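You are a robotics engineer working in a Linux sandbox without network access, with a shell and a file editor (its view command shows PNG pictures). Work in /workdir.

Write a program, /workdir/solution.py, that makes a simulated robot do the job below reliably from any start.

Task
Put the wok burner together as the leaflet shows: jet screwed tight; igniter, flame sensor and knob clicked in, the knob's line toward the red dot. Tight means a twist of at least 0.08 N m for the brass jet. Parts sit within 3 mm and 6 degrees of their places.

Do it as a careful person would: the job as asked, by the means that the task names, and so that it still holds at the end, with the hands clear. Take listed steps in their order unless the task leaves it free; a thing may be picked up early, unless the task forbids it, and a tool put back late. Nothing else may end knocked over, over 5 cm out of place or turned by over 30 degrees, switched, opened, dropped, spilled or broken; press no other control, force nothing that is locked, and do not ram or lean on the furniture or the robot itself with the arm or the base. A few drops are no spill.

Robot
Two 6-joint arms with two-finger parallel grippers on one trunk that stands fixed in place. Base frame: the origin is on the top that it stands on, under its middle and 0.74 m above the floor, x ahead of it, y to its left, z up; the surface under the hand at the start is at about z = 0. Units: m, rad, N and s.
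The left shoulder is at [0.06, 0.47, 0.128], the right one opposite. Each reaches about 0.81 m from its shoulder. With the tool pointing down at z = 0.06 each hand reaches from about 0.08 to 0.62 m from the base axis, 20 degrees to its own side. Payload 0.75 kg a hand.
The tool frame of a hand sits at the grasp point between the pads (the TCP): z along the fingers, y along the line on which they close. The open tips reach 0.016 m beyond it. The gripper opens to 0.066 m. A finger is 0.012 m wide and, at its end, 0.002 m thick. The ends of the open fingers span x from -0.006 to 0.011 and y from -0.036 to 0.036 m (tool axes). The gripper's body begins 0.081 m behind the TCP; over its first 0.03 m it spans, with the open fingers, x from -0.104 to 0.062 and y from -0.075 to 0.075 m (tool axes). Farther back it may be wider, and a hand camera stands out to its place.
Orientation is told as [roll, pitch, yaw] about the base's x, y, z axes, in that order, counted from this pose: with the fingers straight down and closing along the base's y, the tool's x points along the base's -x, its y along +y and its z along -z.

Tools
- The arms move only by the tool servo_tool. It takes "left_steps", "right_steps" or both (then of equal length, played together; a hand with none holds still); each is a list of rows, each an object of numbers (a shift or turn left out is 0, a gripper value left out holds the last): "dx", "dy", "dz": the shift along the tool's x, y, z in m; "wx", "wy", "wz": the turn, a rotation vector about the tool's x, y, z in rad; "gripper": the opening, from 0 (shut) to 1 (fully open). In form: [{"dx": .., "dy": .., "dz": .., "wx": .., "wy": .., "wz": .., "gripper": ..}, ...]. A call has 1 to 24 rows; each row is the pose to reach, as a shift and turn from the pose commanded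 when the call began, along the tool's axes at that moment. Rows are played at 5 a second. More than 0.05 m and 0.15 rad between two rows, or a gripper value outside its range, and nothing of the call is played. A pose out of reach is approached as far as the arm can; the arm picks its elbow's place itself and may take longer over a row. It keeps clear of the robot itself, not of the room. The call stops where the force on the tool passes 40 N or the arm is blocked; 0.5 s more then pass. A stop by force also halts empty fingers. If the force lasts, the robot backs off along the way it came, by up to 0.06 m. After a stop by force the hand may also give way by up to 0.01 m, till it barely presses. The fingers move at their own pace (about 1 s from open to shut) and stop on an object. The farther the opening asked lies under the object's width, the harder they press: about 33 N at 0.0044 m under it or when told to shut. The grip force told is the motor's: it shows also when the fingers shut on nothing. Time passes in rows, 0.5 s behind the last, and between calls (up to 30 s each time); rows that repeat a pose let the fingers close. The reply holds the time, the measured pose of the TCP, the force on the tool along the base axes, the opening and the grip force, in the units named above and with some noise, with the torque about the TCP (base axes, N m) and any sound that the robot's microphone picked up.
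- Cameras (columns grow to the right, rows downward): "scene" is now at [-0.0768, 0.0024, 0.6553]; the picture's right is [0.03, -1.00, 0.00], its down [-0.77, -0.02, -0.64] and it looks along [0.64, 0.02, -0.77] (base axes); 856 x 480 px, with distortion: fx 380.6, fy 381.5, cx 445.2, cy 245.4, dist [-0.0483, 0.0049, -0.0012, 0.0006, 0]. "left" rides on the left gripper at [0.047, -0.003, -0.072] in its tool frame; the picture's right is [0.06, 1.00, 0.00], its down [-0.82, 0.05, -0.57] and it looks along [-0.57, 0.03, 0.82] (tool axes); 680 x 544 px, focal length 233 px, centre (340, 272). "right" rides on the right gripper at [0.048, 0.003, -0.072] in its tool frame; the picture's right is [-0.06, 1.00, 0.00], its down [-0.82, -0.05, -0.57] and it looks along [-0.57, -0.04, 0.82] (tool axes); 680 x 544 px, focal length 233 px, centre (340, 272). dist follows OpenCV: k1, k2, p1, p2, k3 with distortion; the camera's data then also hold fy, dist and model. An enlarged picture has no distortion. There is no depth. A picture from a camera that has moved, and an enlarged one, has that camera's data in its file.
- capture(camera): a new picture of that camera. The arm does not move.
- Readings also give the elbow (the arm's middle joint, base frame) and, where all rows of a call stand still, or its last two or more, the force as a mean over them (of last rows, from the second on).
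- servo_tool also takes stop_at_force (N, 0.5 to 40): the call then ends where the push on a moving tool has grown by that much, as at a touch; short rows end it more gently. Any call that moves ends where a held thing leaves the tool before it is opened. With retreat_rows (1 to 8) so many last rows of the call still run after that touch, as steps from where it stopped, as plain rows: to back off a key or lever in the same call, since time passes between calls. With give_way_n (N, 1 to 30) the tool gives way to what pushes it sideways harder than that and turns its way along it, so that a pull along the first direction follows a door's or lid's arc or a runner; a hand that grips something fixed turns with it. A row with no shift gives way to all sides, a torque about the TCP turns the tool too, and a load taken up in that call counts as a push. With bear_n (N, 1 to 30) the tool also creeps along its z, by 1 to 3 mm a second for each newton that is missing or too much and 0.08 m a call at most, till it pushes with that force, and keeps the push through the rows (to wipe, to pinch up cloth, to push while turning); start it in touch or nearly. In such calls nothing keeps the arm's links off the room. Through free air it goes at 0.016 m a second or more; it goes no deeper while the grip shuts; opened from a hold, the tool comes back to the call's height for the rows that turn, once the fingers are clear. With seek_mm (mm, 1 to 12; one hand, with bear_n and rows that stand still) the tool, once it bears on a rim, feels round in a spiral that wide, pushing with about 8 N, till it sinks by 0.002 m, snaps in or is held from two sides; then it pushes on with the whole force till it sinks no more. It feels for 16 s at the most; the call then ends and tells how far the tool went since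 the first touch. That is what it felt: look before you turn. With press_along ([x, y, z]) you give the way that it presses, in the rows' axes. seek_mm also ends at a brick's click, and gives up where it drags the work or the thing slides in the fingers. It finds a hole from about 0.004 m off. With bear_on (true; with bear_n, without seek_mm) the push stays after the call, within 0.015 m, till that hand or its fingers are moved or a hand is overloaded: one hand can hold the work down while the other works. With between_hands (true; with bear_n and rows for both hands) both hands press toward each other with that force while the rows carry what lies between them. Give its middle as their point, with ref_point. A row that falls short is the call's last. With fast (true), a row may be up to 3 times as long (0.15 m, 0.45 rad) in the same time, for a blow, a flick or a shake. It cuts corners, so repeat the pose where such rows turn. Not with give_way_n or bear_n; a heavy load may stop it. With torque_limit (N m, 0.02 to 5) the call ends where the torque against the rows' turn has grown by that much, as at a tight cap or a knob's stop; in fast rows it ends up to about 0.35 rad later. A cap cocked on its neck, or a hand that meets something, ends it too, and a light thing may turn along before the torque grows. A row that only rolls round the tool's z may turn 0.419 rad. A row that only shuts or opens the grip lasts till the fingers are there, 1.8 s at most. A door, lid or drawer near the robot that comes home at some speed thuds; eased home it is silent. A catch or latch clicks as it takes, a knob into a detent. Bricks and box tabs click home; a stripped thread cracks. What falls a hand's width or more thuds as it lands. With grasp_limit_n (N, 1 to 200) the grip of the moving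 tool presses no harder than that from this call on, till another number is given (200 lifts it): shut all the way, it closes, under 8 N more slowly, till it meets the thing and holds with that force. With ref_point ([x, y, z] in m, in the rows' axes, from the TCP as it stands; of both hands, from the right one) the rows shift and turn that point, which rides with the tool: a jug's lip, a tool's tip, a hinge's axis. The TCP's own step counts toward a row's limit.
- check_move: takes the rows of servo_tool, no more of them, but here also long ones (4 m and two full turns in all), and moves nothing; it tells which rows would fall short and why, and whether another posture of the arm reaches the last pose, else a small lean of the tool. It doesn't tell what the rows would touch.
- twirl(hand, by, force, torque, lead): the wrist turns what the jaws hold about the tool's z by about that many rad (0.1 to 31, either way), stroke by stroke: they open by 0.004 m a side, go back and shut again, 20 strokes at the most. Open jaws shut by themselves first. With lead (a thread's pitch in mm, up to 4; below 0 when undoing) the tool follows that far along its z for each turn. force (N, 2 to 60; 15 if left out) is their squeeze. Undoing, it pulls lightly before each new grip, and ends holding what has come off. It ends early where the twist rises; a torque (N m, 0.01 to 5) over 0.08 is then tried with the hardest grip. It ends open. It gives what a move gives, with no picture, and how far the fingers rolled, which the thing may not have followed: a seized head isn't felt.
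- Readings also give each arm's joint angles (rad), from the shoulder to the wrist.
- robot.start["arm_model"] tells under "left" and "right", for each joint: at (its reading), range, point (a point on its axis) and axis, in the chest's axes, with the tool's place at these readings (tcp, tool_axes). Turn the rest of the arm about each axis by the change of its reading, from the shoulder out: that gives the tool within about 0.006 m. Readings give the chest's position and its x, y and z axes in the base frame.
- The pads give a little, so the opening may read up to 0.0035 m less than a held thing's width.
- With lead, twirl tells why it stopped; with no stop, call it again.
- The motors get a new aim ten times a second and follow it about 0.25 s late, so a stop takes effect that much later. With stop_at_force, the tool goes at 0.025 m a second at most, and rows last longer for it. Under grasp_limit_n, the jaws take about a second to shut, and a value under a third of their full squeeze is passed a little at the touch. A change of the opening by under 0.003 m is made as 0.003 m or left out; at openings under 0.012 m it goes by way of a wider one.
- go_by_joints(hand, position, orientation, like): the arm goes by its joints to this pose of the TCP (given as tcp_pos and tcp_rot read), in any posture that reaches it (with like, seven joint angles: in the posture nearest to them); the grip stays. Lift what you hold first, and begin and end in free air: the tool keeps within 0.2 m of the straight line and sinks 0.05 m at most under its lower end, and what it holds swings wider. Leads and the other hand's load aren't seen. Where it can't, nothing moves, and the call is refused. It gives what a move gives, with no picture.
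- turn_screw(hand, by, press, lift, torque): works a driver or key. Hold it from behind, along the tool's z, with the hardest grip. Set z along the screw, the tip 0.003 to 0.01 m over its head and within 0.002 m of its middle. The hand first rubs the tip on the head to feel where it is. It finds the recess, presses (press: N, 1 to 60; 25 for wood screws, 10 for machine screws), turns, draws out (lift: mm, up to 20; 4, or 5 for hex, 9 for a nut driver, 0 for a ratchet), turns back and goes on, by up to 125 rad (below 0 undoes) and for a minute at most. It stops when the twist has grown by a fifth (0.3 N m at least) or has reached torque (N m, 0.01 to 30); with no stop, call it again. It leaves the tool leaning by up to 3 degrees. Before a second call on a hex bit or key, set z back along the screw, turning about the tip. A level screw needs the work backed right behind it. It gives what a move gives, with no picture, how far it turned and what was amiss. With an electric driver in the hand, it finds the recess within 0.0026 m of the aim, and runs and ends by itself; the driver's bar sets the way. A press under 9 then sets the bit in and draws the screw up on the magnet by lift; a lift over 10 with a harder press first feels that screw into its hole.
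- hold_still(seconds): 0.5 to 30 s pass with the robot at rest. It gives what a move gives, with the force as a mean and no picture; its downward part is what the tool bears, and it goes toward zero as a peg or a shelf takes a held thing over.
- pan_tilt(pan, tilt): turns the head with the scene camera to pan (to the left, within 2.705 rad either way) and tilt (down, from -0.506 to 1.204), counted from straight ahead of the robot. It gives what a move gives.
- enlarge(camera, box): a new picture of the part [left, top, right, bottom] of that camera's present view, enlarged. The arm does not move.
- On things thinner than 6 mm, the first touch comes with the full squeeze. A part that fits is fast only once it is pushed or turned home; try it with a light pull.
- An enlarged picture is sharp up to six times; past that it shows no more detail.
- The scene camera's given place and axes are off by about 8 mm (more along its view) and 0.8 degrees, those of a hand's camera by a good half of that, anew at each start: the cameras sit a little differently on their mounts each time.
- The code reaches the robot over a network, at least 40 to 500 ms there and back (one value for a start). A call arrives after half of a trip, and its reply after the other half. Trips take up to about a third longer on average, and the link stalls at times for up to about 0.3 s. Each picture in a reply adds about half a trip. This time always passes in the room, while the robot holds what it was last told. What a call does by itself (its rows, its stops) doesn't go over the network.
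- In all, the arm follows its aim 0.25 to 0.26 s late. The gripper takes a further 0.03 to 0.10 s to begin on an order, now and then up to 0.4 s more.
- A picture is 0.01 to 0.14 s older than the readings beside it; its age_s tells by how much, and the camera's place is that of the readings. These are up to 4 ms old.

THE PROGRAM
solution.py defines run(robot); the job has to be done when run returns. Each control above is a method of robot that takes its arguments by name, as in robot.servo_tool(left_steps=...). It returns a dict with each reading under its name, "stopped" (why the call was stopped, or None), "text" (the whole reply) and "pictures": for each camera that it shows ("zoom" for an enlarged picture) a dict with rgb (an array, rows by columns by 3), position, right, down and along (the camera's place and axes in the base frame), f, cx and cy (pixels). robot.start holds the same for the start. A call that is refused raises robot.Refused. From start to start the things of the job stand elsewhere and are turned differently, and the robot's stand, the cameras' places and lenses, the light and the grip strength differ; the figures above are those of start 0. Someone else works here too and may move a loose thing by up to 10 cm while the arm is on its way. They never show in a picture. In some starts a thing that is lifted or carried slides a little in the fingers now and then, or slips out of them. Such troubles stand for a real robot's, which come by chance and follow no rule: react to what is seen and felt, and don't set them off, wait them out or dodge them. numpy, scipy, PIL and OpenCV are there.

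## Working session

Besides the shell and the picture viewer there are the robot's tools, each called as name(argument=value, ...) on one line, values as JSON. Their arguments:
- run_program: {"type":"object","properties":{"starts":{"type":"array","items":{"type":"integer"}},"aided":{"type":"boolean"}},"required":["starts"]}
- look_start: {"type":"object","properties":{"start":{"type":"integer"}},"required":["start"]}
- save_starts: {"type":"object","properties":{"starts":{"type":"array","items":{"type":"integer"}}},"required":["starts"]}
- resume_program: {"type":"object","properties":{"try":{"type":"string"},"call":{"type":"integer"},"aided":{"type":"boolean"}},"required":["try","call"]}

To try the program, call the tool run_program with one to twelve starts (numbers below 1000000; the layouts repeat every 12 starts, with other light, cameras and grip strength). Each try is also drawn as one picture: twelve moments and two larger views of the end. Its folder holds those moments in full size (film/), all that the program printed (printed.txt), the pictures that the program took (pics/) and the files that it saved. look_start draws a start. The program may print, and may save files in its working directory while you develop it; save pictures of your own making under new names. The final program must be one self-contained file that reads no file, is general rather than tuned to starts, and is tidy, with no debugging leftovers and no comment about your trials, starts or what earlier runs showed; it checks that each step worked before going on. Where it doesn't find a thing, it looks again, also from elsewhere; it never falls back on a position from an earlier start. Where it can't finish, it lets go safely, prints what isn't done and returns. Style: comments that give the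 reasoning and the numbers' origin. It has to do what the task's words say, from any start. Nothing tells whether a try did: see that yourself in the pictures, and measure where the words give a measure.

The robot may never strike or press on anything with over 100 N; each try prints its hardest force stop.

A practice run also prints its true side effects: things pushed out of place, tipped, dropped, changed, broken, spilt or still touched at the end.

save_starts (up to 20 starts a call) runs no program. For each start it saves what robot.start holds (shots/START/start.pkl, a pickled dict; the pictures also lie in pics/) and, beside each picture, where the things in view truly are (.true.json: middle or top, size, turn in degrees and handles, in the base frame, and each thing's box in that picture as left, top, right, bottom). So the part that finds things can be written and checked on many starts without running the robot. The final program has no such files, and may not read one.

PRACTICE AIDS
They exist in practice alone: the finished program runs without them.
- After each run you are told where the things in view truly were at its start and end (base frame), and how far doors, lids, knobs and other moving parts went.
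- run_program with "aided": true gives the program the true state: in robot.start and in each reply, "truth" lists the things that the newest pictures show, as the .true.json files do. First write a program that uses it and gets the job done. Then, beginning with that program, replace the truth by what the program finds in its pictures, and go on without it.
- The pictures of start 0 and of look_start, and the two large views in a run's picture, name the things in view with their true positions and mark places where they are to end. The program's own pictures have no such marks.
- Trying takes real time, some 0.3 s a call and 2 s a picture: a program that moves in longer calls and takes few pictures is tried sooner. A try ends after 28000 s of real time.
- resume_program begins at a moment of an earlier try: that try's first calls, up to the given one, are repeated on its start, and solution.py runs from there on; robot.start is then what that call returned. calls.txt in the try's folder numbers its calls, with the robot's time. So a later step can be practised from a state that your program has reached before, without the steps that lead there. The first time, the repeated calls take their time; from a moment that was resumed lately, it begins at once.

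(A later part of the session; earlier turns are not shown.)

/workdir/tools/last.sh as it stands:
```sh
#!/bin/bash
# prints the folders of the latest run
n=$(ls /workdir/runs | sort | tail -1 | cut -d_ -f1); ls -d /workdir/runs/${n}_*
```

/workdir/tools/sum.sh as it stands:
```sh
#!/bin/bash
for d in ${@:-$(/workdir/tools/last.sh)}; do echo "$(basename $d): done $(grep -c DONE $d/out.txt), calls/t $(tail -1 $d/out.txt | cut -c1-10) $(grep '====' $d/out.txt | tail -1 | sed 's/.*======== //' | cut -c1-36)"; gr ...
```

```bash
cd /workdir && cat src/e_find.py
```

```text
# ----------------------------------------------------------------------------- finding parts

# Brightness, red over green and green over blue (logarithms): the middle and the spread of
# each paint, wide enough for daylight, lamplight and shade.
COLOURS = {"brass": ((4.55, 0.22, 0.6), (0.45, 0.2, 0.2)),
           "copper": ((4.85, 0.42, 0.4), (0.45, 0.17, 0.25)),
           "white": ((5.35, 0, 0), (0.28, 0.12, 0.12)),
           "grey": ((4.75, 0.08, 0.08), (0.35, 0.12, 0.12)),
           "black": ((4.2, -0.05, -0.08), (0.5, 0.13, 0.16)),
           "green": ((4.95, -0.37, -0.05), (0.45, 0.2, 0.17)),
           "red": ((4.7, 1, -0.05), (0.5, 0.3, 0.3))}
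# Shares of a part's edges that show: wood grain and clutter give under 0.4, the wrong part
# up to 0.6.
CLEAR, SURE, FAINT = 0.62, 0.55, 0.3
PAINT = 0.3                 # what the right colour counts beside them
UPRIGHT = 0.03              # decides between upright and upside down where both fit alike


def tones(logs):
    return logs @ np.array([[1 / 3, 1, 0], [1 / 3, -1, 1], [1 / 3, 0, -1]], np.float32)


def likeness(values, middle, width):
    return np.exp(-0.5 * (((values - middle) / width) ** 2).sum(-1))


def paint_match(views, part, blockers):
    """How much of the part's visible surface has the part's colour."""
    found = [0.0]
    for view in views:
        rays = unit(carry(part.T, part.middle + 0.9 * (sample(part.coat, 300) - part.middle)) - view.eye)
        depth = part.cut(view.eye, rays)
        free = depth < first_cut(blockers, view.eye, rays)
        points = view.eye + rays[free] * depth[free, None]
        u, v = view.project(points[view.shows(points)])[0].round().astype(int).T
        found += list(likeness(tones(view.level(0)[v, u]), *COLOURS[part.colour]))
    return float(np.mean(found))


def credible(support, paint):
    """Clear edges are enough, since glossy paint mirrors its surroundings; faint ones
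    need the right colour too."""
    return support + min(paint, SURE - FAINT) > SURE + 0.05


class Chart:
    """Views from one place, laid flat as a map of the table, for the search by colour."""

    CELL = 2 * MM

    def __init__(self, views, tops):
        self.views, self.eye = views, views[0].eye
        x, y = np.mgrid[0.02:0.74:self.CELL, -0.7:0.74:self.CELL]
        self.points = np.dstack([x, y, tops.T[2, 3] + (BOARD + 8) * MM + 0 * x]).astype(np.float32)
        self.tones, sharp = np.zeros_like(self.points), np.zeros(x.shape, np.float32)
        for view in views:
            u, v = view.project(self.points)[0].astype(np.float32).transpose(2, 0, 1)
            shown = view.shows(self.points)
            self.tones[shown] = tones(cv2.remap(view.level(1), u / 2, v / 2, cv2.INTER_LINEAR)[shown])
            detail = np.linalg.norm(view.level(0) - cv2.GaussianBlur(view.level(0), (0, 0), 2), axis=2)
            sharp[shown] = cv2.remap(cv2.GaussianBlur(detail, (0, 0), 3), u, v, cv2.INTER_LINEAR)[shown]
        seen = sharp > 0
        rays = unit(self.points - self.eye).reshape(-1, 3)
        heights = self.eye[2] + rays[:, 2] * tops.cut(self.eye, rays) - tops.T[2, 3]
        heights = (heights.reshape(x.shape) / MM).round()
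        # A spot is odd where it is sharper than a shadow and differs from the surface that belongs
        # there: the steel, the base's sides, the board, the table, or the dark plates under the arms.
        plates = (x < 0.165) & (abs(abs(y) - 0.46) < 0.105)
        surfaces = [(heights == 0, 5), ((heights < 0) & (heights > BOARD), 5), (heights == BOARD, 5),
                    ((heights == TABLE) & ~plates, 13), (plates & (y > 0), 13), (plates & (y < 0), 13)]
        self.odd = (heights >= TABLE) * sharp ** 2 / (sharp ** 2 + 0.03 ** 2)
        for area, doubt in surfaces:
            if (area & seen).any():
                near = ndimage.maximum_filter(area, doubt)
                self.odd[near] *= 1 - self.plainness(area & seen)[near]

    def plainness(self, area):
        """How like its surface each spot is. Shade is followed by a mean over some 30 mm
        that leaves out what stands out."""
        ground = np.median(self.tones[area], axis=0)
        for _ in range(3):
            weights = area * (likeness(self.tones, ground, (0.2, 0.04, 0.07)) + 1e-3)
            sums = np.dstack([self.tones * weights[..., None], weights]).astype(np.float32)
            sums = cv2.blur(cv2.blur(sums, (31, 31)), (31, 31))
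            ground = sums[..., :3] / (sums[..., 3:] + 1e-9)
        return likeness(self.tones, ground, (0.25, 0.05, 0.08))

    def spots(self, colour, inner, outer, blockers, count):
        """Rays to the likeliest patches of that colour with the shape of that ring or disc."""
        patches = self.odd * likeness(self.tones, *COLOURS[colour])
        known = patches > 0.05
        known[known] = np.isfinite(first_cut(blockers, self.eye, unit(self.points[known] - self.eye)))
        patches[ndimage.binary_dilation(known)] = 0
        half = int(outer / self.CELL) + 9
        x, y = self.CELL * np.mgrid[-half:half + 1, -half:half + 1]
        radii, sectors = np.hypot(x, y), (np.arctan2(y, x) % np.pi * 6 / np.pi).astype(int)
        on, *around = (cv2.filter2D(patches, -1, area / area.sum()) for area in (
            (radii >= inner) & (radii <= outer),
            *((radii > outer + 8 * MM) & (sectors == k) for k in range(6))))
        # A stripe, such as the board's edge, goes on to both sides; a part does not.
        merit = cv2.GaussianBlur(on - 0.9 * np.max(around, axis=0), (0, 0), 1.5)
        peaks = np.nonzero((merit == ndimage.maximum_filter(merit, 9)) & (merit > 0.02))
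        best = np.argsort(-merit[peaks])[:count]
        return list(zip(merit[peaks][best], unit(self.points[peaks][best] - self.eye)))


def leaning(tilts, step):
    """Rotations that tip a part by each tilt in all directions, about a step apart."""
    return [turn(way * Z) @ turn(tilt * Y) for tilt in tilts
            for way in np.linspace(0, 2 * np.pi, int(2 * np.pi * np.sin(tilt) / step) + 1, False)]


def lying(part, step):
    """Rotations that lay a part on its side, which for a pan support is either of its faces."""
    spins = (90, -90) if part.name == "pan support" else [0]
    return [R @ turn(spin * DEG * Z) for R in leaning([np.pi / 2], step) for spin in spins]


def attitudes(part):
    """How a part may lie: at rest, or leaning on something as high as the board."""
    if part.name == "pan support":
        return [lean @ R for lean in leaning([0, 14 * DEG], 15 * DEG) for R in lying(part, 8 * DEG)] + [
            turn(way * DEG * Z) for way in range(0, 360, 8)]
    step = min(4 * MM / part.radius, 15 * DEG)
    leans = np.arange(0, min(17 * MM / part.radius, 46 * DEG), step)
    tilts = np.unique((part.rests[:, None] + np.r_[leans, -leans]).clip(0, np.pi))
    return leaning(tilts, step)


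def spin_marks(views, part, T, blockers):
    """Turns a part about its axis to where its spokes or its line show clearly better."""
    def merit(angle):
        marks = part.marks.at(T @ pose(rotation=turn(angle * Z)))
        traces = [Trace(view, [marks], [part.outline.at(T), *blockers], T[:3, 3]) for view in views]
        return sum(len(trace.points) * (trace.scores(np.zeros((1, 6)), MM)[0] - 0.1 - 0.1 * bool(angle))
                   for trace in traces if len(trace.points))
    return T @ pose(rotation=turn(Z * max(np.arange(0, 360 / part.folds, 4) * DEG, key=merit)))


class Sighting:
    """A part fitted to some views, starting from pose T that is off by about shift and tilt.
    steady: its slope is known, so it turns about the vertical alone."""

    def __init__(self, views, part, T, blockers, shift, tilt, steady=False):
        def unsure(spin):
            S = spread(shift, tilt, spin, T[:3, :3])
            S[3:5] *= 0.01 if steady else 1
            return S

        grain = float(np.clip(max(shift, tilt * part.radius) / 2, 0.7 * MM, 2 * MM))
        model = part.outline if part.marks else part
        fit = Fit(views, [model.at(T)], blockers, carry(T, part.middle),
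                  unsure(tilt if part.folds and not part.marks else 1e-4), grain)
        if part.marks:
            T = spin_marks(views, part, fit.M @ T, blockers)
            fit = Fit(views, [part.at(T)], blockers, carry(T, part.middle), unsure(5 * DEG), MM, False)
        self.T = fit.M @ T
        self.paint = paint_match(views, part.at(self.T), blockers)
        # Few edges agree by chance more easily than many.
        self.support = fit.support * min(fit.count / 40, 1)
        self.merit = fit.support * fit.count / (fit.count + 6) + UPRIGHT * self.T[2, 2]
        self.rank = self.merit + PAINT * self.paint


def guesses(view, part, centre, blockers):
    """Rough poses of the part near a point, one for each attitude, the likeliest first."""
    reach = np.clip(part.radius, 15 * MM, 22 * MM)     # a half hidden patch lies off the middle
    steps = np.arange(-reach, reach, 1.2 * MM)
    across = turn_onto(Z, unit(centre - view.eye))[:, :2]
    shifts = np.array(list(itertools.product(steps, steps))) @ across.T
    shifts = shifts[np.linalg.norm(shifts, axis=1) < reach]
    moves = view.project(centre + shifts)[0] - view.project(centre)[0]
    near = centre + (part.skin - part.middle) * 1.2
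    hiding = [body for body in blockers if isinstance(body, Part)
              and np.isfinite(body.cut(near, unit(view.eye - near))).any()]
    paint, tried = likeness(tones(view.level(1)), *COLOURS[part.colour]).astype(np.float32), []
    for R in attitudes(part):
        T = part.about(centre, R)
        trace = Trace(view, [part.outline.at(T)], hiding, centre)
        if len(trace.points):
            pixels = np.float32(view.project(carry(T, sample(part.coat, 20)))[0][:, None] + moves)
            scores = (trace.scores(np.c_[shifts, 0 * shifts], 1.5 * MM, 80) + UPRIGHT * R[2, 2]
                      + PAINT * cv2.remap(paint, pixels / 2, None, cv2.INTER_NEAREST).mean(0)
                      - 0.2 * (shifts ** 2).sum(1) / reach ** 2)
            lean = abs(part.rests - angle_between(R[:, 2], Z)).min()
            tried.append((scores.max() - 0.15 * lean, shifted(T, shifts[scores.argmax()])))
    return [T for _, T in sorted(tried, key=lambda entry: -entry[0])]


class Place(collections.namedtuple("Place", "body local")):
    """A pose that goes along with a body."""

    @property
    def T(self):
        return self.body.T @ self.local


class Bench:
    """What is known of the burner, of the furniture around it and of the parts."""

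    def __init__(self, burner, feet):
        self.parts = kit()
        self.fittings, self.tops = Body(FITTINGS, burner), Body([BASE, *TOPS], burner)
        self.stands, self.bounds = Body(STANDS, burner), Body(BOUNDS, burner)
        self.feet, self.mast = feet, Body([MAST], pose())

    @property
    def burner(self):
        return self.fittings.T

    def move_burner(self, T):
        """The burner stands loose on the board, and takes along what is on it."""
        M = levelled(T, self.burner[2, 3]) @ inverse(self.burner)
        for body in [self.fittings] + [part for part in self.things()[2:] if self.on_burner(part.centre)]:
            body.T = M @ body.T
        base = Block(carry(inverse(self.tops.T) @ self.burner, BASE.corners) / MM)
        self.tops = Body([base, *TOPS], self.tops.T)

    def on_burner(self, point):
        return BASE.distance(carry(inverse(self.burner), [point]) * [1, 1, 0] - MM * Z)[0] < 0

    def things(self, but=None):
        """All that stands on the tops."""
        return [self.fittings, self.stands] + [
            part for part in self.parts if part is not but and part.T is not None]

    def solids(self, but=None):
        return [self.tops, *self.things(but)]

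    def obstacles(self, but=None):
        return [*self.things(but), self.bounds, *self.feet, self.mast]

    def free(self, part, seats, racks=()):
        """Those of some seats on the burner and racks on the board that no other part is in."""
        taken = [other.T[:3, 3] for other in self.things(part)[2:] if other.name == part.name]
        places = [Place(self.stands, T) for T in racks] + [Place(self.fittings, T) for T in seats]
        return [place for place in places
                if all(length(place.T[:3, 3] - foot) > 20 * MM for foot in taken)]

    def grounded(self, part, T, eye):
        """Slides a part along the line of sight till it rests on something, as one picture
        tells its direction far better than its distance. None if it could not lie so."""
        bearers = [self.tops, self.fittings, self.stands] + [
            other for other in self.things(part)[2:] if self.holder(other, other.T)]
        skin = carry(T, sample(part.skin, 300))
        shifts = np.arange(-24, 24, 0.8)[:, None] * MM * unit(carry(T, part.middle) - eye)
        room = distances(bearers, (skin + shifts[:, None]).reshape(-1, 3), 4 * MM)
        room = room.reshape(len(shifts), -1)
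        # It rests where it touches something on all sides of its weight.
        outward = (skin - skin.mean(0)) @ np.array([heading(k * 30 * DEG) for k in range(12)]).T
        rests = [k for k, gaps in enumerate(room) if abs(gaps.min()) < 1.5 * MM
                 and outward[gaps < 3 * MM].max(0).min() > -4 * MM]
        return shifted(T, shifts[min(rests, key=lambda k: abs(room[k].min()))]) if rests else None

    def heights(self, points, but=None):
        """How high whatever stands under these points reaches."""
        above = np.atleast_2d(points) * [1, 1, 0] + 0.3 * Z
        return 0.3 - first_cut(self.solids(but), above, 0 * above - Z)

    def drop(self, part, T):
        """How far a part in that pose can sink before it lies on something."""
        skin = carry(T, part.skin)
        return float(np.clip((skin[:, 2] - self.heights(skin, part)).min(), 0, 0.2))

    def holder(self, part, T):
        """The seat or rack in which a part in that pose stands, if any."""
        return next((place for place in self.free(part, part.seats, RACKS)
                     if length((place.T - T)[:2, 3]) < 12 * MM and abs(T[2, 2]) > 0.8), None)

    def rim(self, part, T):
        """How far a part in that pose has to rise to be free."""
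        return part.depth if self.holder(part, T) else 0.0

    def place_of(self, part):
        """Where the part is. A holder tells that better than a picture does."""
        holder = self.holder(part, part.T)
        ground = self.fittings if self.on_burner(part.centre) else self.stands
        T = matched(part, holder.T, part.T) if holder else part.T
        return Place(ground, inverse(ground.T) @ T)

    def level_around(self, part, centre):
        around = [centre + share * part.radius * heading(k * 22.5 * DEG)
                  for k in range(16) for share in (0.5, 1.1)]
        return np.ptp(self.heights(around, part).clip(-1)) < 2 * MM

    def settled(self, part, T, eye):
        """Like grounded; and with nothing to lean on, the part lies at rest."""
        centre, tilt = carry(T, part.middle), angle_between(T[:3, 2], Z)
        if part.name != "pan support" and self.level_around(part, centre):
            rest = min(part.rests, key=lambda rest: abs(rest - tilt))
            axis = np.sin(rest) * heading(bearing(T[:3, 2])) + np.cos(rest) * Z
            T = part.about(centre, turn_onto(T[:3, 2], axis) @ T[:3, :3])
        return self.grounded(part, T, eye)

    def recognise(self, view, part, centre, blockers):
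        """The best sighting of the part near a point, in a pose in which it could lie."""
        sightings, axes = [], []
        for T in guesses(view, part, centre, blockers)[:30]:
            T = self.settled(part, T, view.eye) if len(sightings) < 4 else None
            if T is not None and all(angle_between(T[:3, 2], a) > 2 * MM / part.radius for a in axes):
                seen = Sighting([view], part, T, blockers, 2 * MM, 3 * MM / part.radius)
                axes += [T[:3, 2], seen.T[:3, 2]]
                seen.T = self.settled(part, seen.T, view.eye)
                if seen.T is not None:
                    sightings.append(seen)
        return max(sightings, key=lambda seen: seen.rank, default=None)

    def search(self, chart, part, hiders, closer, count):
        """Sightings of the part at up to count patches of its colour, the likeliest first.
        closer gives an enlarged view of some points."""
        blockers, found = self.solids(part) + hiders, []
        radii = np.linalg.norm(part.skin[:, :2] - part.middle[:2], axis=1)
        spots = chart.spots(part.colour, radii.min() - 4 * MM, max(radii.max(), 8 * MM),
                            [*self.things(part), self.bounds, *self.feet, *hiders], count)
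        for patch, ray in spots:
            ground = self.tops.cut(chart.eye, ray[None])[0]
            if np.isinf(ground) or (patch < 0.6 * spots[0][0] and any(
                    credible(seen.support, seen.paint) for _, seen in found)):
                continue
            centre = chart.eye + ray * (ground + 9 * MM / ray[2])
            view = closer(around(centre, part.radius + 25 * MM))
            seen = self.recognise(view, part, centre, blockers)
            if seen and seen.merit + PAINT * patch > FAINT and seen.paint > 0.1 and distances(
                    self.things(part), carry(seen.T, part.skin), MM).min() > -3 * MM:
                found.append((seen.rank + 2 * PAINT * patch, seen))
        return [seen for _, seen in sorted(found, key=lambda entry: -entry[0])]
```

```bash
cd /workdir && cat src/g_see.py; cat tools/replay.py
```

```text
# ----------------------------------------------------------------------------- looking

def matched(part, T, model):
    """Of the poses in which the part looks the same as in T, the one nearest to the model."""
    if part.folds:
        return max(alike(part, T), key=lambda other: (other * model)[:3, :3].sum())
    axis = -T[:3, 2] if part.reversible and T[:3, 2] @ model[:3, 2] < 0 else T[:3, 2]
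    return part.about(carry(T, part.middle), turn_onto(model[:3, 2], axis) @ model[:3, :3])


def misfit(part, T, goal):
    """How far a part's middle is from where it would be at the goal, and by what angle."""
    twist = twist_of(matched(part, T, goal) @ inverse(goal), carry(goal, part.middle))
    return length(twist[:3]), length(twist[3:])


class Eyes:
    """All that is done with the three cameras."""

    def __init__(self, robot, arms):
        self.robot, self.arms, self.lens = robot, arms, Lens(robot, "scene")
        self.head, self.bench = None, None
        self.refuted = collections.defaultdict(list)    # where a close look found no such part

    def head_view(self, points):
        return View(self.lens.shoot(self.head, points), self.head)

    def limbs(self):
        return [limb for arm in self.arms for limb in arm.limbs()]

    def overview(self):
        """Six enlarged pictures that cover the arms' reach. The burner as first seen in them,
        set level, defines the frame, and so tells the head's pose in it."""
        if self.bench is None:
            self.robot.pan_tilt(pan=0.0, tilt=0.95)
            self.head = camera_pose(self.lens.shoot(None))
        views = [self.head_view(list(itertools.product(xs, ys, (0, 0.04))))
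                 for xs in ((0.08, 0.34), (0.3, 0.68))
                 for ys in ((-0.6, -0.16), (-0.2, 0.24), (0.2, 0.64))]
        if self.bench is None:
            seen = self.find_burner(views)
            self.bench = Bench(levelled(seen, seen[2, 3]), [arm.foot for arm in self.arms])
            self.head = self.bench.burner @ inverse(seen) @ self.head
            for view in views:
                view.T = self.head
        elif not self.track_burner(views):
            self.bench.move_burner(self.find_burner(views))
            self.track_burner(views)
        return views

    def find_burner(self, views):
        """Fits the burner's fittings around each round red patch, in any turn."""
        dots = []
        for view in views:
            red = likeness(tones(view.level(0)), *COLOURS["red"])
            blobs = cv2.GaussianBlur(red, (0, 0), 3) - 2 * cv2.GaussianBlur(red, (0, 0), 12)
            v, u = np.nonzero((blobs == ndimage.maximum_filter(blobs, 25)) & (blobs > 0.02))
            for merit, ray in zip(blobs[v, u], view.rays(np.c_[u, v])):
                # The robot stands on the table, so the steel top is about that much above zero.
                dots.append((merit, view.eye + ray * (-TABLE * MM - view.eye[2]) / ray[2]))
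        dots = [dot for _, dot in sorted(dots, key=lambda entry: -entry[0])[:4]]
        for yaw, dot in itertools.product(sorted(range(-180, 180, 12), key=abs), dots):
            T = pose(dot, turn(yaw * DEG * Z)) @ place(-DOT_X, 0, 0)
            unsure = spread((3 * MM, 3 * MM, 15 * MM), 0, axes=turn_onto(Z, unit(dot - views[0].eye)))
            near = [view for view in views if view.shows(around(T[:3, 3], 0.07)).any()]
            fit = Fit(near, [Body(FITTINGS, T)], [], dot, unsure + spread(0, DEG, 5 * DEG), 3 * MM)
            T = fit.M @ T
            fit = Fit(near, [Body(FITTINGS, T)], [], dot, spread(12 * MM, DEG), MM, search=False)
            if fit.support > SURE:
                return fit.M @ T
        raise Trouble("the burner is not to be seen")

    def survey(self, parts, views, closer, patches=6):
        """Checks that these parts lie where they did, and seeks those that don't. Clear
        sightings are settled first, big parts before small ones, so that a faint one cannot
        take another part's place. Without a clear one, the last known place is the best guess."""
        bench, hiders = self.bench, self.limbs()
        before = {part: part.T for part in sorted(parts, key=lambda part: -part.radius)
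                  if part.T is None or not self.lies_at(views, part, part.T, hiders)}
        for part in before:
            part.T = None
        for part in before:
            if part.name == "pan support":
                part.T = next((place.T for place in bench.free(part, SLOTS, RACKS[::-1])
                               if self.lies_at(views, part, place.T, hiders, unseen=False)), None)
            part.sure = part.T is not None
        chart = Chart(views, bench.tops) if before else None
        for least in (CLEAR, 0):
            for part in before:
                if part.T is None:
                    seen = next((seen for seen in bench.search(chart, part, hiders, closer, patches)
                                 if seen.merit > CLEAR or not self.is_refuted(part, seen.T)), None)
                    if seen and seen.merit > least:
                        part.T, part.sure = seen.T, seen.merit > CLEAR
            for part, T in before.items():
                part.T = T if part.T is None else part.T

    def refute(self, part):
        if part.T is not None:
            self.refuted[part].append(part.centre)
        part.T, part.sure = None, False

    def is_refuted(self, part, T):
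        return any(length(carry(T, part.middle) - spot) < 15 * MM for spot in self.refuted[part])

    def lies_at(self, views, part, T, hiders, unseen=True):
        """Whether the views show the part in that pose; unseen where they can't tell."""
        centre, blockers = carry(T, part.middle), self.bench.solids(part) + hiders
        views = [view for view in views if view.shows(centre)]
        fit = Fit(views, [part.at(T)], blockers, centre, spread(3 * MM, 3 * DEG))
        if fit.count < 25:
            return unseen
        return credible(fit.support, paint_match(views, part.at(fit.M @ T), blockers))

    def find_fingers(self, arm, views):
        """The camera sits some mm off its given place; the open fingers in its pictures
        tell where."""
        views = [copy.copy(view) for view in views]
        for grain, search in ((2.5 * MM, True), (0.7 * MM, False)):
            for view in views:
                view.T = arm.eye
            ends, roots = (Body(finger_pair(sections, OPEN / MM), np.eye(4), MM)
                           for sections in (FINGER_END, FINGER_ROOT))
            fit = Fit(views, [ends], [roots], arm.eye[:3, 3], spread(5 * MM, 0.5 * DEG), grain, search)
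            if fit.support < SURE:
                raise Trouble(f"the {arm.name} camera does not show its fingers")
            arm.eye = inverse(fit.M) @ arm.eye

    def fit_landmarks(self, views, pivot, doubt, others=()):
        """Fits the burner's fittings together with the parts that are seated on it."""
        bench = self.bench
        marks = [bench.fittings, *others] + [part for part in bench.parts if part.seat is not None]
        blockers = self.limbs() + [thing for thing in bench.things() if thing not in marks]
        grain = float(np.clip(length(doubt[:3]) / 2, MM, 4 * MM))
        return Fit(views, marks, blockers, pivot, doubt, grain)

    def track_burner(self, views):
        """Follows the burner, which creeps by a mm or two under the work; tells if it could."""
        burner = self.bench.burner
        fit = self.fit_landmarks(views, burner[:3, 3],
                                 spread((1.5 * MM, 1.5 * MM, 0.01 * MM), 0.002 * DEG, 0.5 * DEG))
        seen = fit.support > 0.45 and fit.count > 60
        if seen:
            self.bench.move_burner(fit.M @ burner)
        return seen

    def find_hand(self, arm, views, others=()):
        """Corrects the arm's model by the landmarks as its camera sees them."""
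        here = arm.pose
        fit = self.fit_landmarks(views, here[:3, 3], arm.doubt(), others)
        if fit.support < 0.4 or fit.count < 60:
            return False
        arm.seen_at(inverse(fit.M) @ here, fit.cover)
        for view in views:
            view.T = arm.pose @ arm.eye
        return True

    def inspect(self, arm, part, shift):
        """A close look at a lying part, which is thought to be within about shift of part.T."""
        bench = self.bench
        view = arm.view(around(part.centre, part.radius + 3 * shift + 4 * MM))
        blockers = bench.solids(part) + [arm.fingers()]
        tilt, starts = max(shift / part.radius, 2 * DEG), [part.T]
        if not part.reversible:
            starts.append(part.about(part.centre, part.T[:3, :3] @ DOWN))
        seen = max((Sighting([view], part, T, blockers, shift, tilt) for T in starts),
                   key=lambda sighting: sighting.rank)
        # From straight above a slope hardly shows, so a new one has to fit clearly better.
        steady = Sighting([view], part, part.T, blockers, shift, tilt, steady=True)
        seen = seen if seen.rank > steady.rank + 0.03 else steady
        if seen.support < SURE:
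            other = bench.recognise(view, part, part.centre, blockers)
            seen = other if other and other.rank > seen.rank + 0.03 else seen
        if not credible(seen.support, seen.paint):
            self.refute(part)
            raise Trouble(f"the {part.name} is not where it was seen")
        # Where it seems to hover or be sunk, either the arm is lower or higher than thought,
        # or the distance is off, which rests on a size known to about 0.1 mm.
        held = inverse(arm.pose) @ matched(part, seen.T, part.T)
        T = None if bench.holder(part, seen.T) else bench.grounded(part, seen.T, view.eye)
        if T is not None and abs(T[2, 3] - seen.T[2, 3]) < 12 * MM:
            vague = 0.1 * MM * length(part.centre - view.eye) / part.skin[:, 0].max() + 0.3 * MM
            arm.seen_at(shifted(arm.pose, (T - seen.T)[2, 3] * Z),
                        np.diag([1, 1, vague / 3, 1, 1, 1]) ** 2)
            T = bench.grounded(part, arm.pose @ held, (arm.pose @ arm.eye)[:3, 3])
        part.T, part.sure = arm.pose @ held, True
        if T is not None and length((T - part.T)[:3, 3]) < 6 * MM:
            part.T = T

    def aligned(self, view, point, doubt, others):
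        """Corrects one view's pose by the landmarks in it; tells if it could."""
        fit = self.fit_landmarks([view], point, doubt, others)
        view.T = inverse(fit.M) @ view.T
        return fit.support > 0.45 and fit.count > 100

    def side_views(self, point, others):
        """The burner around a point, from the parked hands, which look at it from the sides."""
        views = [arm.view(around(0.7 * point + 0.3 * self.bench.burner[:3, 3], 0.1))
                 for arm in self.arms if arm.parked]
        return [view for view in views
                if self.aligned(view, point, spread(6 * MM, 0.7 * DEG), others)]

    def views_of(self, arm, part):
        """Views of a part at the hand from all three cameras, brought into agreement by the
        landmarks. Beside the burner there may be none; then the hand's own view has to do."""
        wide, close = arm.view(), arm.view(around(part.centre, part.radius + 15 * MM))
        head = self.head_view(around(part.centre, part.radius + 25 * MM))
        others = [] if self.bench.on_burner(part.centre) else [self.bench.stands]
        if others:
            if not (self.find_hand(arm, [wide, close], others)
                    and self.aligned(head, part.centre, spread(1.5 * MM, 0.1 * DEG), others)):
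                return [close]
        elif not any([self.track_burner([head]), self.find_hand(arm, [wide, close])]):
            self.overview()
            raise Trouble("the burner is not where it was seen")
        return [close, head, *self.side_views(part.centre, others)]

    def measure(self, arm, part, shift, tilt):
        """Finds a held or placed part; each view gives the distance that the others lack."""
        held = arm.part is part
        if held:
            part.T = arm.pose @ inverse(arm.grip.G)
        views = self.views_of(arm, part)
        if held:
            part.T = arm.pose @ inverse(arm.grip.G)
        blockers = self.bench.solids(part) + self.limbs()
        seen = Sighting(views, part, part.T, blockers, shift, tilt)
        if seen.support < SURE:
            wider = Sighting(views, part, part.T, blockers, 3 * shift, 3 * tilt)
            seen = wider if wider.support > seen.support + 0.05 else seen
        part.sure = seen.support > FAINT
        if not part.sure:
            raise Trouble(f"the {part.name} is not to be seen at the {arm.name} hand")
        part.T = seen.T
        if held:
            arm.grip = arm.grip._replace(G=inverse(part.T) @ arm.pose)
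# dev only: replays a logged inspect / measure offline
exec(open('/workdir/tools/dev.py').read()); exec(open('/workdir/tools/hooks.py').read())
_cache={}
def runlog(run):
    if run not in _cache:
        d='/workdir/runs/'+run; L=load(d); files=sorted(glob.glob(d+'/pics/*.png'),key=lambda f:int(os.path.basename(f).split('_')[0]))
        groups=[list(g) for _,g in itertools.groupby(files,key=lambda f:os.path.basename(f).split('_')[0])]
        withp=[e[0] for e in L if e[3].get('pictures')]
        _cache[run]=L,dict(zip(withp,groups)),records(d)
    return _cache[run]
class Replay:
    Refused=RuntimeError
    def __init__(s,run,n,first=None):
        s.L,s.files,_=runlog(run); s.n=n; s.t=0; L0,f0,_=runlog(first or run)
        s.start=dict(L0[0][3],pictures={f.split('_')[-1][:-4]:pic(f) for f in f0[0]}); s.truth=s.start.get('truth')
    def reply(s,n):
        r=s.L[n][3]
        if r.get('truth'): s.truth=r['truth']
        return dict(r,pictures={f.split('_')[-1][:-4]:pic(f) for f in s.files.get(n,[])})
    def __getattr__(s,name):
        def f(**kw):
            s.n+=1; assert s.L[s.n][1]==name,(s.n,s.L[s.n][1],name); return s.reply(s.n)
        return f
VIEWS=[]
_vi=View.__init__
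def _view(self,*a): _vi(self,*a); VIEWS.append(self)
View.__init__=_view
def setup(run,end,kinds=('inspect','measure'),first=None):
    """job in the state before the record that ends at call `end`"""
    rec=[r for r in runlog(run)[2] if r[1]==end and r[2] in kinds][0]
    D.robot=Replay(run,rec[0],first); D.out=sys.stdout; D.rec=None; D.job=job=Job(D.robot); restore(job,rec[4]); VIEWS.clear()
    args=[[a for a in job.arms if a.name==x[1]][0] if isinstance(x,tuple) and x[0]=='arm' else job.bench.parts[x[1]] if isinstance(x,tuple) and x[0]=='part' else x for x in rec[3]]
    return job,rec,args
def redo(run,end,first=None):
    job,rec,args=setup(run,end,first=first)
    try: getattr(job.eyes,rec[2])(*args)
    except Trouble as e: print('TROUBLE',e)
    return job,args[0],args[1],list(VIEWS)
def show(run,ends,sc=.7,first=None,out='/tmp/a.png',cols=3):
    ims=[]
    for end in ends:
        job,arm,part,views=redo(run,end,first)
        for v in views:
            im=draw(v,[job.bench.fittings],job.bench.things()[1:]+job.eyes.limbs(),color=(255,0,255))
            draw(v,[Body(fingers(arm.gap)[:2],arm.pose)],job.bench.things(),im,(0,200,255))
            if part.T is not None: draw(v,[part],job.bench.solids(part)+job.eyes.limbs(),im)
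            ims.append(im)
    mont(ims,cols,out,sc)
if __name__=='__main__' and len(sys.argv)>2: show(sys.argv[1],[int(x) for x in sys.argv[2:]])
```

```bash
cd /workdir && for s in 182 183 184 185 186 191; do tools/sum.sh runs/032_start$s | grep -v survey | grep -i "support\|done" | cut -c1-130 | head -24; done
```

```text
032_start182: done 12, calls/t 2466  3099 knob DONE wall 5095 0.66/794 0.77/42
1091  1198 RECOVER Trouble: DROPPED pan support
1167  1283 RECOVER Trouble: DROPPED pan support
1187  1326 RECOVER Trouble: the pan support is not where it was seen
1221  1379 RECOVER Trouble: no hand can bring the pan support to its place
1235  1396 RECOVER Trouble: no hand can bring the pan support to its place
1249  1414 RECOVER Trouble: no hand can bring the pan support to its place
1263  1431 RECOVER Trouble: no hand can bring the pan support to its place
1277  1449 RECOVER Trouble: no hand can bring the pan support to its place
1291  1467 RECOVER Trouble: no hand can bring the pan support to its place
1305  1485 RECOVER Trouble: no hand can bring the pan support to its place
1319  1502 RECOVER Trouble: no hand can bring the pan support to its place
1333  1520 RECOVER Trouble: no hand can bring the pan support to its place
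1348  1537 RECOVER Trouble: no hand can bring the pan support to its place
1352  1544 RECOVER Lost: the pan support could not be fitted
1374  1567 RECOVER Trouble: DROPPED pan support
1395  1606 RECOVER Trouble: the pan support is not where it was seen
1514  1722 RECOVER Trouble: DROPPED pan support
1531  1750 RECOVER Trouble: the pan support is not where it was seen
1562  1798 RECOVER Trouble: the pan support is not where it was seen
1604  1873 RECOVER Trouble: the pan support is not where it was seen
1646  1936 RECOVER Trouble: the pan support is not where it was seen
1676  1998 RECOVER Trouble: the pan support is not where it was seen
1742  2103 RECOVER Trouble: the pan support is not where it was seen
032_start183: done 11, calls/t 3051  3632 bezel FAILED wall 6534 0.59/1629 0.5
 881   998 RECOVER Trouble: DROPPED pan support
 894  1013 RECOVER Trouble: the pan support is not where it was seen
 963  1117 RECOVER Trouble: the left hand meets something on its way to the pan support
 993  1156 RECOVER Trouble: DROPPED pan support
1029  1201 put   (0.8s)  !!the pan support has slipped out of the right hand
1029  1201 RECOVER Trouble: the pan support has slipped out of the right hand
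1118  1305 RECOVER Trouble: DROPPED pan support
1183  1372 RECOVER Trouble: DROPPED pan support
1243  1448 RECOVER Trouble: DROPPED pan support
1265  1477 RECOVER Trouble: the pan support is not to be seen at the right hand
1415  1683 RECOVER Lost: the pan support is nowhere to be seen
1445  1826 RECOVER Trouble: DROPPED pan support
1610  2016 put  (14.3s)  !!the pan support does not go in
1613  2021 RECOVER Trouble: DROPPED pan support
1647  2074 RECOVER Trouble: the pan support is not to be seen at the right hand
1801  2282 RECOVER Lost: the pan support is nowhere to be seen
032_start184: done 13, calls/t 2923  4451 knob DONE wall 7150 0.68/789 0.77/57
 905  1053 RECOVER Trouble: DROPPED pan support
 982  1147 RECOVER Trouble: DROPPED pan support
1051  1231 RECOVER Trouble: DROPPED pan support
1098  1306 RECOVER Trouble: the pan support has slipped out of the left hand
1121  1342 put   (1.4s)  !!the pan support has slipped out of the left hand
1121  1342 RECOVER Trouble: the pan support has slipped out of the left hand
1189  1429 RECOVER Trouble: DROPPED pan support
1208  1461 RECOVER Trouble: the pan support is not where it was seen
1294  1630 RECOVER Trouble: the pan support is not where it was seen
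1442  1842 RECOVER Lost: the pan support is nowhere to be seen
1468  1965 RECOVER Trouble: the right fingers do not get around the pan support
1494  2002 RECOVER Trouble: DROPPED pan support
1512  2031 RECOVER Trouble: the pan support is not where it was seen
1593  2189 RECOVER Trouble: the pan support is not where it was seen
1690  2364 RECOVER Trouble: the pan support is not where it was seen
1788  2552 RECOVER Trouble: the pan support is not where it was seen
1887  2751 RECOVER Trouble: the pan support is not where it was seen
1985  2949 RECOVER Trouble: the pan support is not where it was seen
2086  3154 RECOVER Trouble: the pan support is not where it was seen
2184  3348 RECOVER Trouble: the pan support is not where it was seen
2283  3539 RECOVER Trouble: the pan support is not where it was seen
2381  3734 RECOVER Trouble: the pan support is not where it was seen
2518  3939 RECOVER Lost: the pan support is nowhere to be seen
032_start185: done 11, calls/t 2619  3347 knob DONE wall 5431 0.65/805 0.79/43
1097  1150 RECOVER Trouble: DROPPED pan support
1136  1209 put  (1.7s)  !!the pan support is not to be seen at the right hand
1139  1214 RECOVER Trouble: DROPPED pan support
1157  1238 RECOVER Trouble: the fingers shut to 0 mm on the pan support
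1175  1264 RECOVER Trouble: the fingers shut to 0 mm on the pan support
1191  1278 RECOVER Trouble: the pan support is not to be seen at the right hand
1203  1297 RECOVER Trouble: the pan support is not where it was seen
1218  1319 RECOVER Trouble: the pan support lies differently from close by
1351  1450 RECOVER Trouble: the pan support has slipped out of the right hand
1434  1541 RECOVER Lost: the pan support could not be fitted
1456  1569 RECOVER Trouble: DROPPED pan support
1474  1596 RECOVER Trouble: the pan support is not where it was seen
1498  1639 RECOVER Trouble: the pan support is not where it was seen
1522  1681 RECOVER Trouble: the pan support is not where it was seen
1606  1849 RECOVER Trouble: the pan support is not where it was seen
1610  1855 RECOVER Lost: the pan support is nowhere to be seen
1631  1885 RECOVER Trouble: the right fingers do not get around the pan support
1652  1913 RECOVER Trouble: the right fingers do not get around the pan support
1684  1967 RECOVER Trouble: the right fingers do not get around the pan support
1715  2020 RECOVER Trouble: the right fingers do not get around the pan support
1747  2076 RECOVER Trouble: the right fingers do not get around the pan support
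1778  2123 RECOVER Trouble: the right fingers do not get around the pan support
1809  2174 RECOVER Trouble: the right fingers do not get around the pan support
032_start186: done 11, calls/t 2264  3672 knob DONE wall 5723 0.66/793 0.78/47
 845  1195 RECOVER Trouble: DROPPED pan support
 866  1242 RECOVER Trouble: the pan support is not where it was seen
 889  1286 RECOVER Trouble: the pan support is not where it was seen
1001  1435 RECOVER Lost: the pan support is nowhere to be seen
1033  1548 RECOVER Trouble: DROPPED pan support
1068  1629 RECOVER Trouble: the pan support is not where it was seen
1151  1800 RECOVER Trouble: the pan support is not where it was seen
1175  1847 RECOVER Trouble: the pan support is not where it was seen
1235  1973 RECOVER Trouble: the pan support is not where it was seen
1267  2048 RECOVER Trouble: the pan support is not where it was seen
1348  2224 RECOVER Trouble: the pan support is not where it was seen
1351  2230 RECOVER Lost: the pan support is nowhere to be seen
1385  2286 RECOVER Trouble: DROPPED pan support
1405  2319 RECOVER Trouble: the pan support is not where it was seen
1435  2376 RECOVER Trouble: the pan support is not where it was seen
1469  2441 RECOVER Trouble: the pan support is not where it was seen
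1580  2560 RECOVER Lost: the pan support is nowhere to be seen
1610  2730 RECOVER Trouble: DROPPED pan support
1634  2775 RECOVER Trouble: the pan support is not where it was seen
1835  3065 RECOVER Lost: the pan support is nowhere to be seen
032_start191: done 12, calls/t 2039  3652 knob DONE wall 5873 0.65/748 0.68/45
 836  1162 RECOVER Trouble: DROPPED pan support
 923  1282 RECOVER Trouble: DROPPED pan support
 946  1340 RECOVER Trouble: the pan support is not where it was seen
1056  1515 RECOVER Lost: the pan support is nowhere to be seen
1082  1609 RECOVER Trouble: DROPPED pan support
1112  1672 RECOVER Trouble: the pan support is not where it was seen
1290  1944 RECOVER Lost: the pan support is nowhere to be seen
1332  2168 RECOVER Trouble: DROPPED pan support
1380  2274 RECOVER Trouble: the pan support is not where it was seen
1708  2813 RECOVER Lost: the pan support is nowhere to be seen
```

```bash
cd /workdir && cat src/c_shapes.py; cat tools/dev.py
```

```text
# ----------------------------------------------------------------------------- the kit
# Sizes in this section are in mm and were measured on the kit. The burner's frame has its
# origin on the steel top under the jet, x away from the knob and z up.

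def ring(inner, outer, height, lead):
    """A ring whose bore is chamfered at both ends."""
    return Turned([(outer, 0), (outer, height), (inner + lead, height), (inner, height - lead),
                   (inner, lead), (inner + lead, 0)])


def peg(radius, low, high, at=(0, 0)):
    return Turned([(0, low), (radius, low), (radius, high), (0, high)], at)


def slot(y, zs, angle=0.0, wider=0.0):
    """The four walls that take the post of a pan support."""
    x0, x1, y0, y1 = np.add((12.4, 16.1, 5.3, 9), wider)
    return [box(SLOT_R + side * np.array(xs), y + side * np.array(ys), zs, angle, creases=False)
            for xs, ys in (((x0, x1), (-y1, y1)), ((0.5 - x1, x1 - 0.5), (y0, y1))) for side in (1, -1)]


def place(x, y, z, angle=0.0):
    return pose(rotation=turn(angle * Z)) @ pose(np.array([x, y, z]) * MM)


SPINDLE_X, DOT_X, PIN_Y, SLOT_R, BOARD, TABLE = -115, -84, 69, 108, -45, -57
SLOT_ANGLES = np.array([135, 45, -45, -135]) * DEG
RACK_YS = (-190, -250, -310, -370)
SLOTS = [place(SLOT_R, 0, 0, angle) for angle in SLOT_ANGLES]
RACKS = [place(SLOT_R, y, BOARD) for y in RACK_YS]
# The red dot, the collar and stud in the middle, the spindle, two sockets and four slots.
FITTINGS = [
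    peg(3.8, 0, 0.1, (DOT_X, 0)),
    Turned([(15.8, 0), (20.8, 0), (20.8, 5.1), (19.3, 6.6), (15.8, 6.6)]),
    Turned([(0, 0), (7.9, 0), (7.9, 3.7), (2.9, 3.7), (2.9, 11), (1.9, 12), (0, 12)]),
    Turned([(0, 0), (8.1, 0), (8.1, 4.2), (7, 5.2), (2.9, 5.2), (2.9, 17.6), (1.7, 18.8),
            (0, 18.8)], (SPINDLE_X, 0)),
    *(Turned([(3, 0), (8, 0), (8, 13.7), (3.9, 13.7), (3, 12.6)], (0, y)) for y in (PIN_Y, -PIN_Y)),
    *(wall for angle in SLOT_ANGLES for wall in slot(0, (0, 17.3), angle))]
# The burner's base; the board under it and the table.
BASE = box((-150, 125), (-125, 125), (BOARD, 0))
TOPS = [Block([(x, side * y, z) for x, y in ((-183, 426), (-179, 430), (152, 430), (156, 426))
               for side in (1, -1) for z in (TABLE, BOARD)]),
        box((-600, 400), (-620, 620), (-100, TABLE))]
# On the board: the supports' racks, two holders and the bezel's rails.
STANDS = [*(wall for y in RACK_YS for wall in slot(y, (BOARD, BOARD + 13.8), wider=0.35)),
          *(peg(9, BOARD, BOARD + 14, (-132, y)) for y in (-250, -310)),
          *(box((-67, -17), (y - 3, y + 3), (BOARD, BOARD + 8)) for y in (-363, -387))]
# Out of bounds: wherever the leaflet may lean behind the base, and all beyond the table's edges.
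BOUNDS = [Block([(x, y, z) for y in (-290, 290)
                 for x, z in ((172, TABLE), (400, TABLE), (400, 220), (305, 220))]),
          box((400, 500), (-660, 660), (TABLE, 270)),
          *(box((-200, 500), (side * 660, side * 760), (TABLE, 270)) for side in (1, -1))]


class Part(Body):
    """A loose part. Its frame has the origin in the middle of its foot.

    mass: in kg, from its size and metal. seats: where it belongs, in the burner's frame.
    depth: how far it is led into its seat; fall: how far it then slides on by itself.
    holds: where fingers can take it, each (middle, width, ways, bites), with the hand's yaws
    in degrees and how far the tips may reach past that middle. marks: what shows its turn,
    which repeats folds times (0: it is round). rests: the tilts at which it lies still.
    """

    def __init__(self, name, colour, mass, solids, seats, depth, holds, marks=(), folds=0,
                 rests=(0, 180), reversible=False, fastening=None, fall=0):
        super().__init__(list(solids) + list(marks))
        self.name, self.colour, self.seats, self.holds = name, colour, seats, holds
        self.depth, self.folds, self.rests = depth * MM, folds, np.array(rests) * DEG
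        self.reversible, self.fastening, self.mass, self.fall = reversible, fastening, mass, fall * MM
        self.slack = 5 * MM * bool(fastening)       # how proud it may stand till it is fastened
        self.marks = Body(marks, spacing=MM) if marks else None
        self.skin = self.surface(4 * MM)
        self.coat = self.skin[np.hypot(*self.skin[:, :2].T) > 4 * MM]       # but for bare steel pins
        self.middle = (self.skin.min(0) + self.skin.max(0)) / 2
        self.radius = np.linalg.norm(self.skin - self.middle, axis=1).max()
        self.spacing = float(np.clip(self.radius / 20, 0.8 * MM, 2 * MM))
        self.outline = Body(solids, spacing=2 * self.spacing)
        self.sure = False       # whether T was seen clearly, or is a guess
        self.seat, self.fast = None, False      # the seat that it has been seen in; fastened?

    @property
    def centre(self):
        return carry(self.T, self.middle)

    def about(self, centre, R):
        return pose(centre - R @ self.middle, R)


def kit():
    """The parts in the leaflet's order."""
    pin = [Turned([(0, 0), (2, 0), (3, 1), (3, 12.1), (6, 12.1), (6, 31), (5, 32), (1.9, 32),
                   (1.9, 41), (1, 41.8), (0, 41.8)])]
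    pin_holds = [((0, 0, 22), 12, [0], (3.5, 2, 0.6)), *(((0, 0, z), 12, [0], [2]) for z in (15, 29))]
    support = [Block([(x, y, z) for y in (-5, 5) for x, z in outline], False) for outline in (
        ((-11, 0), (11, 0), (12, 1), (12, 64), (-12, 64), (-12, 1)),
        ((12, 64), (12, 75.8), (9.8, 78), (-60.8, 78), (-62, 76.8), (-62, 70.5), (-60.8, 69.3),
         (-30, 64)))]
    support_holds = [((-6, 0, 68), 10, (0, 180), [8]),
                     *(((0, 0, z), 24, (90, -90), (5, 1, -1)) for z in (47, 36))]
    return [
        Part("jet", "brass", 0.03,
             [Turned([(3.6, 0), (8.9, 0), (8.9, 13), (8, 13), (4, 17), (0, 17), (0, 10), (3, 10),
                      (3, 0.6)])],
             [place(0, 0, 3.6)], 8.4, [((0, 0, 7.5), 17.6, [0], (3.5, 1.5))], rests=(0, 90, 180),
             fastening="thread"),
        Part("igniter", "white", 0.01, pin, [place(0, PIN_Y, 1.1)], 12.7, pin_holds, rests=[90],
             fastening="click"),
        Part("flame sensor", "copper", 0.02, pin, [place(0, -PIN_Y, 1.1)], 12.7, pin_holds, rests=[90],
             fastening="click"),
        Part("mixing tube", "grey", 0.1, [ring(21.1, 26, 26, 1)], [place(0, 0, 0)], 7,
             [((0, 0, 16), 52, [0], [6])], rests=(0, 90), reversible=True),
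        Part("burner head", "grey", 0.25,
             [Turned([(10.8, 0), (19.5, 0), (20.5, 1), (20.5, 7), (26.1, 7), (26.1, 13),
                      (15.1, 13), (15.1, 22.2), (14, 23.4), (10.8, 23.4)]),
              Turned([(37.8, 7), (56, 7), (56, 13), (42.4, 13), (42.4, 17.6),
                      (41.2, 18.8), (37.8, 18.8)])],
             [place(0, 0, 19)], 7, [((0, 0, 19), 30.2, range(0, 120, 15), (4, 2.5))], folds=3,
             marks=[box((-37.7, -25.8), (-4.9, 4.9), (7.5, 12.2), k * 120 * DEG) for k in range(3)]),
        # Its weight levers this ring out of a shallow grip, and in a deep one the inner
        # finger meets the head's collar before the ring is down.
        Part("flame ring", "brass", 0.45, [ring(43, 56, 13, 1)], [place(0, 0, 32)], 0.5,
             [((0, 49.5, 10), 13, (0, 180), [6.5])], rests=[0], reversible=True, fall=5.5),
        Part("cover ring", "black", 0.3,
             [Turned([(38, 0), (41, 0), (42.3, 1), (42.3, 5.8), (58, 5.8), (58, 9.9), (56, 11.9),
                      (40, 11.9), (38, 9.9)])],
             [place(0, 0, 39.2)], 6, [((0, 48, 8), 20, (0, 180), [5])]),
        Part("crown", "brass", 0.1, [ring(15.3, 21, 18, 1)], [place(0, 0, 32)], 10.5,
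             [((0, 0, 12), 42, [0], (5, 3))], rests=(0, 90),
             reversible=True),
        Part("centre disc", "black", 0.1,
             [Turned([(0, 0), (13.8, 0), (14.8, 1), (14.8, 5), (23, 5), (23, 10.2), (20.8, 12.4),
                      (0, 13.7)])],
             [place(0, 0, 45)], 5, [((0, 0, 7.5), 46, [0], (4.5, 3))]),
        *(Part("pan support", "black", 0.17, support, SLOTS, 17.5, support_holds, folds=1,
               rests=(0, 90)) for _ in SLOTS),
        Part("bezel", "green", 0.01, [ring(8.4, 23, 5, 0.7)], [place(SPINDLE_X, 0, 0)], 19,
             [((0, 0, 3), 46, [0], (1.8, 0.8, -0.3))], rests=[0], reversible=True),
        Part("knob", "black", 0.02,
             [Turned([(3, 0), (17, 0), (17, 20), (15, 22), (0, 22), (0, 15), (3, 15)])],
             [place(SPINDLE_X, 0, 5.2)], 14, [((0, 0, 12), 34, range(0, 360, 15), [6])], folds=1,
             marks=[box((1.5, 15), (-1.5, 1.5), (22, 22.2))], rests=(0, 90, 180), fastening="click")]


# The hand's frame has its origin midway between the fingertips and the axes of the tool.
OPEN = 0.066
# Sections of a finger: z, x from and to, y from and to (counted from the tip's inner face).
FINGER_END = (0, -4.9, 4.9, -0.2, 1.4), (-45, -23.5, 15.5, 5.1, 16.8)
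FINGER_PAD = (1, -6, 6, 0, 1.6), (-12, -9.9, 7.7, 1.2, 5.5)     # as felt: 1 mm more than is seen
FINGER_ROOT = ((-42, -23.5, 16, 4, 18), (-62, -32, 29, 4, 28), (-75, -32, 29, 5, 29),
               (-97, -23, 21, 5, 29))
# The fingers' rail, the two cameras and the wrist, with a little to spare.
PALM = [box((-34, 26), (-76, 76), (-124, -94)), box((20, 62), (-13, 13), (-101, -76)),
        box((-108, -52), (-23, 23), (-158, -106)), box((-54, 22), (-24, 24), (-245, -120))]
# The least room that the robot keeps around an arm's foot, from the shoulder.
FOOT = Turned([(0, -128), (97, -128), (97, -28), (70, 40), (0, 40)])
MAST = peg(90, 0, 600, (-110, 0))       # and that around the head's mast, in the base frame


@functools.lru_cache(None)
def finger_pair(sections, gap_mm):
    return [Block([(x, side * (gap_mm / 2 + y), z) for z, x0, x1, y0, y1 in sections
                   for x in (x0, x1) for y in (y0, y1)], False) for side in (1, -1)]


def fingers(gap):
    return [piece for sections in (FINGER_END, FINGER_ROOT)
            for piece in finger_pair(sections, round(gap / MM))]


@functools.lru_cache(None)
def hand_cloud(gap_mm):
    """Points all over the hand, closest together at the fingers' ends."""
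    return np.vstack([Body(finger_pair(FINGER_END, gap_mm)).surface(5 * MM),
                      Body(finger_pair(FINGER_PAD, gap_mm)).surface(3 * MM),
                      Body(finger_pair(FINGER_ROOT, gap_mm) + PALM).surface(16 * MM)])
import sys, json, glob, os, pickle
os.environ.setdefault("OPENBLAS_NUM_THREADS","1")
sys.path.insert(0,'/workdir/tools')
for _f in sorted(glob.glob('/workdir/src/[a-y]_*.py')):
    exec(compile(open(_f).read(),_f,'exec'))
from PIL import Image
from devlog import load
np.set_printoptions(precision=2,suppress=True,linewidth=160)
R0=np.diag([-1.,1,-1])
def pic(path):
    d=json.load(open(path[:-4]+'.json')); d['rgb']=np.array(Image.open(path).convert('RGB')); return d
def rawview(path):
    p=pic(path); v=View(p,camera_pose(p)); v.T0=v.T.copy(); v.name=path; return v
def draw(view,bodies,blockers=(),img=None,color=(0,255,0),sc=1):
    if img is None: img=cv2.resize(view.rgb,None,fx=sc,fy=sc,interpolation=cv2.INTER_CUBIC)
    t=Trace(view,bodies,blockers,np.zeros(3))
    for u,v in (t.pixels+.5)*sc-.5:
        cv2.circle(img,(int(round(u*8)),int(round(v*8))),7,color,-1,cv2.LINE_AA,3)
    return img
def mont(ims,cols,out='/tmp/a.png',sc=1,labels=None):
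    ims=[cv2.resize(i,None,fx=sc,fy=sc,interpolation=cv2.INTER_AREA) for i in ims]
    h=max(i.shape[0] for i in ims); w=max(i.shape[1] for i in ims)
    W=np.zeros((h*((len(ims)+cols-1)//cols),w*cols,3),np.uint8)
    for k,i in enumerate(ims):
        if labels: cv2.putText(i,str(labels[k]),(3,13),0,0.45,(255,255,0),1,cv2.LINE_AA)
        W[k//cols*h:k//cols*h+i.shape[0],k%cols*w:k%cols*w+i.shape[1]]=i
    Image.fromarray(W).save(out)
def tcp(r,h): return pose(r[h+'_tcp_pos'],Rotation.from_euler('xyz',r[h+'_tcp_rot']).as_matrix()@R0)
def onplane(v,px,z):
    r=v.rays(np.array(px,float)); return v.eye+r*((z-v.eye[2])/r[:,2])[:,None]
def tw(t): return np.r_[t[:3]/MM,t[3:]/DEG]
def kind_of(n):
    for k in('cover','support','base','tube','head','ring','crown','disc','bezel','jet','igniter','sensor','knob'):
        if k in n: return k
def crop(views,c,bodies,blockers=(),r=.035,n=230,color=(0,255,0)):
    v=min(views,key=lambda v:abs(v.project(c)[0]/v.size-.5).max()); px,dep=v.project(c); s=n/(2*r*v.f/dep)
    A=np.array([[s,0,n/2-s*px[0]],[0,s,n/2-s*px[1]]]); im=cv2.warpAffine(v.rgb,A,(n,n),flags=cv2.INTER_CUBIC)
    if bodies:
        for u,w in Trace(v,bodies,blockers,c).pixels@A[:,:2].T+A[:,2]:
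            if abs(u)<1e4 and abs(w)<1e4: cv2.circle(im,(int(u*8),int(w*8)),5,color,-1,cv2.LINE_AA,3)
    return im
```

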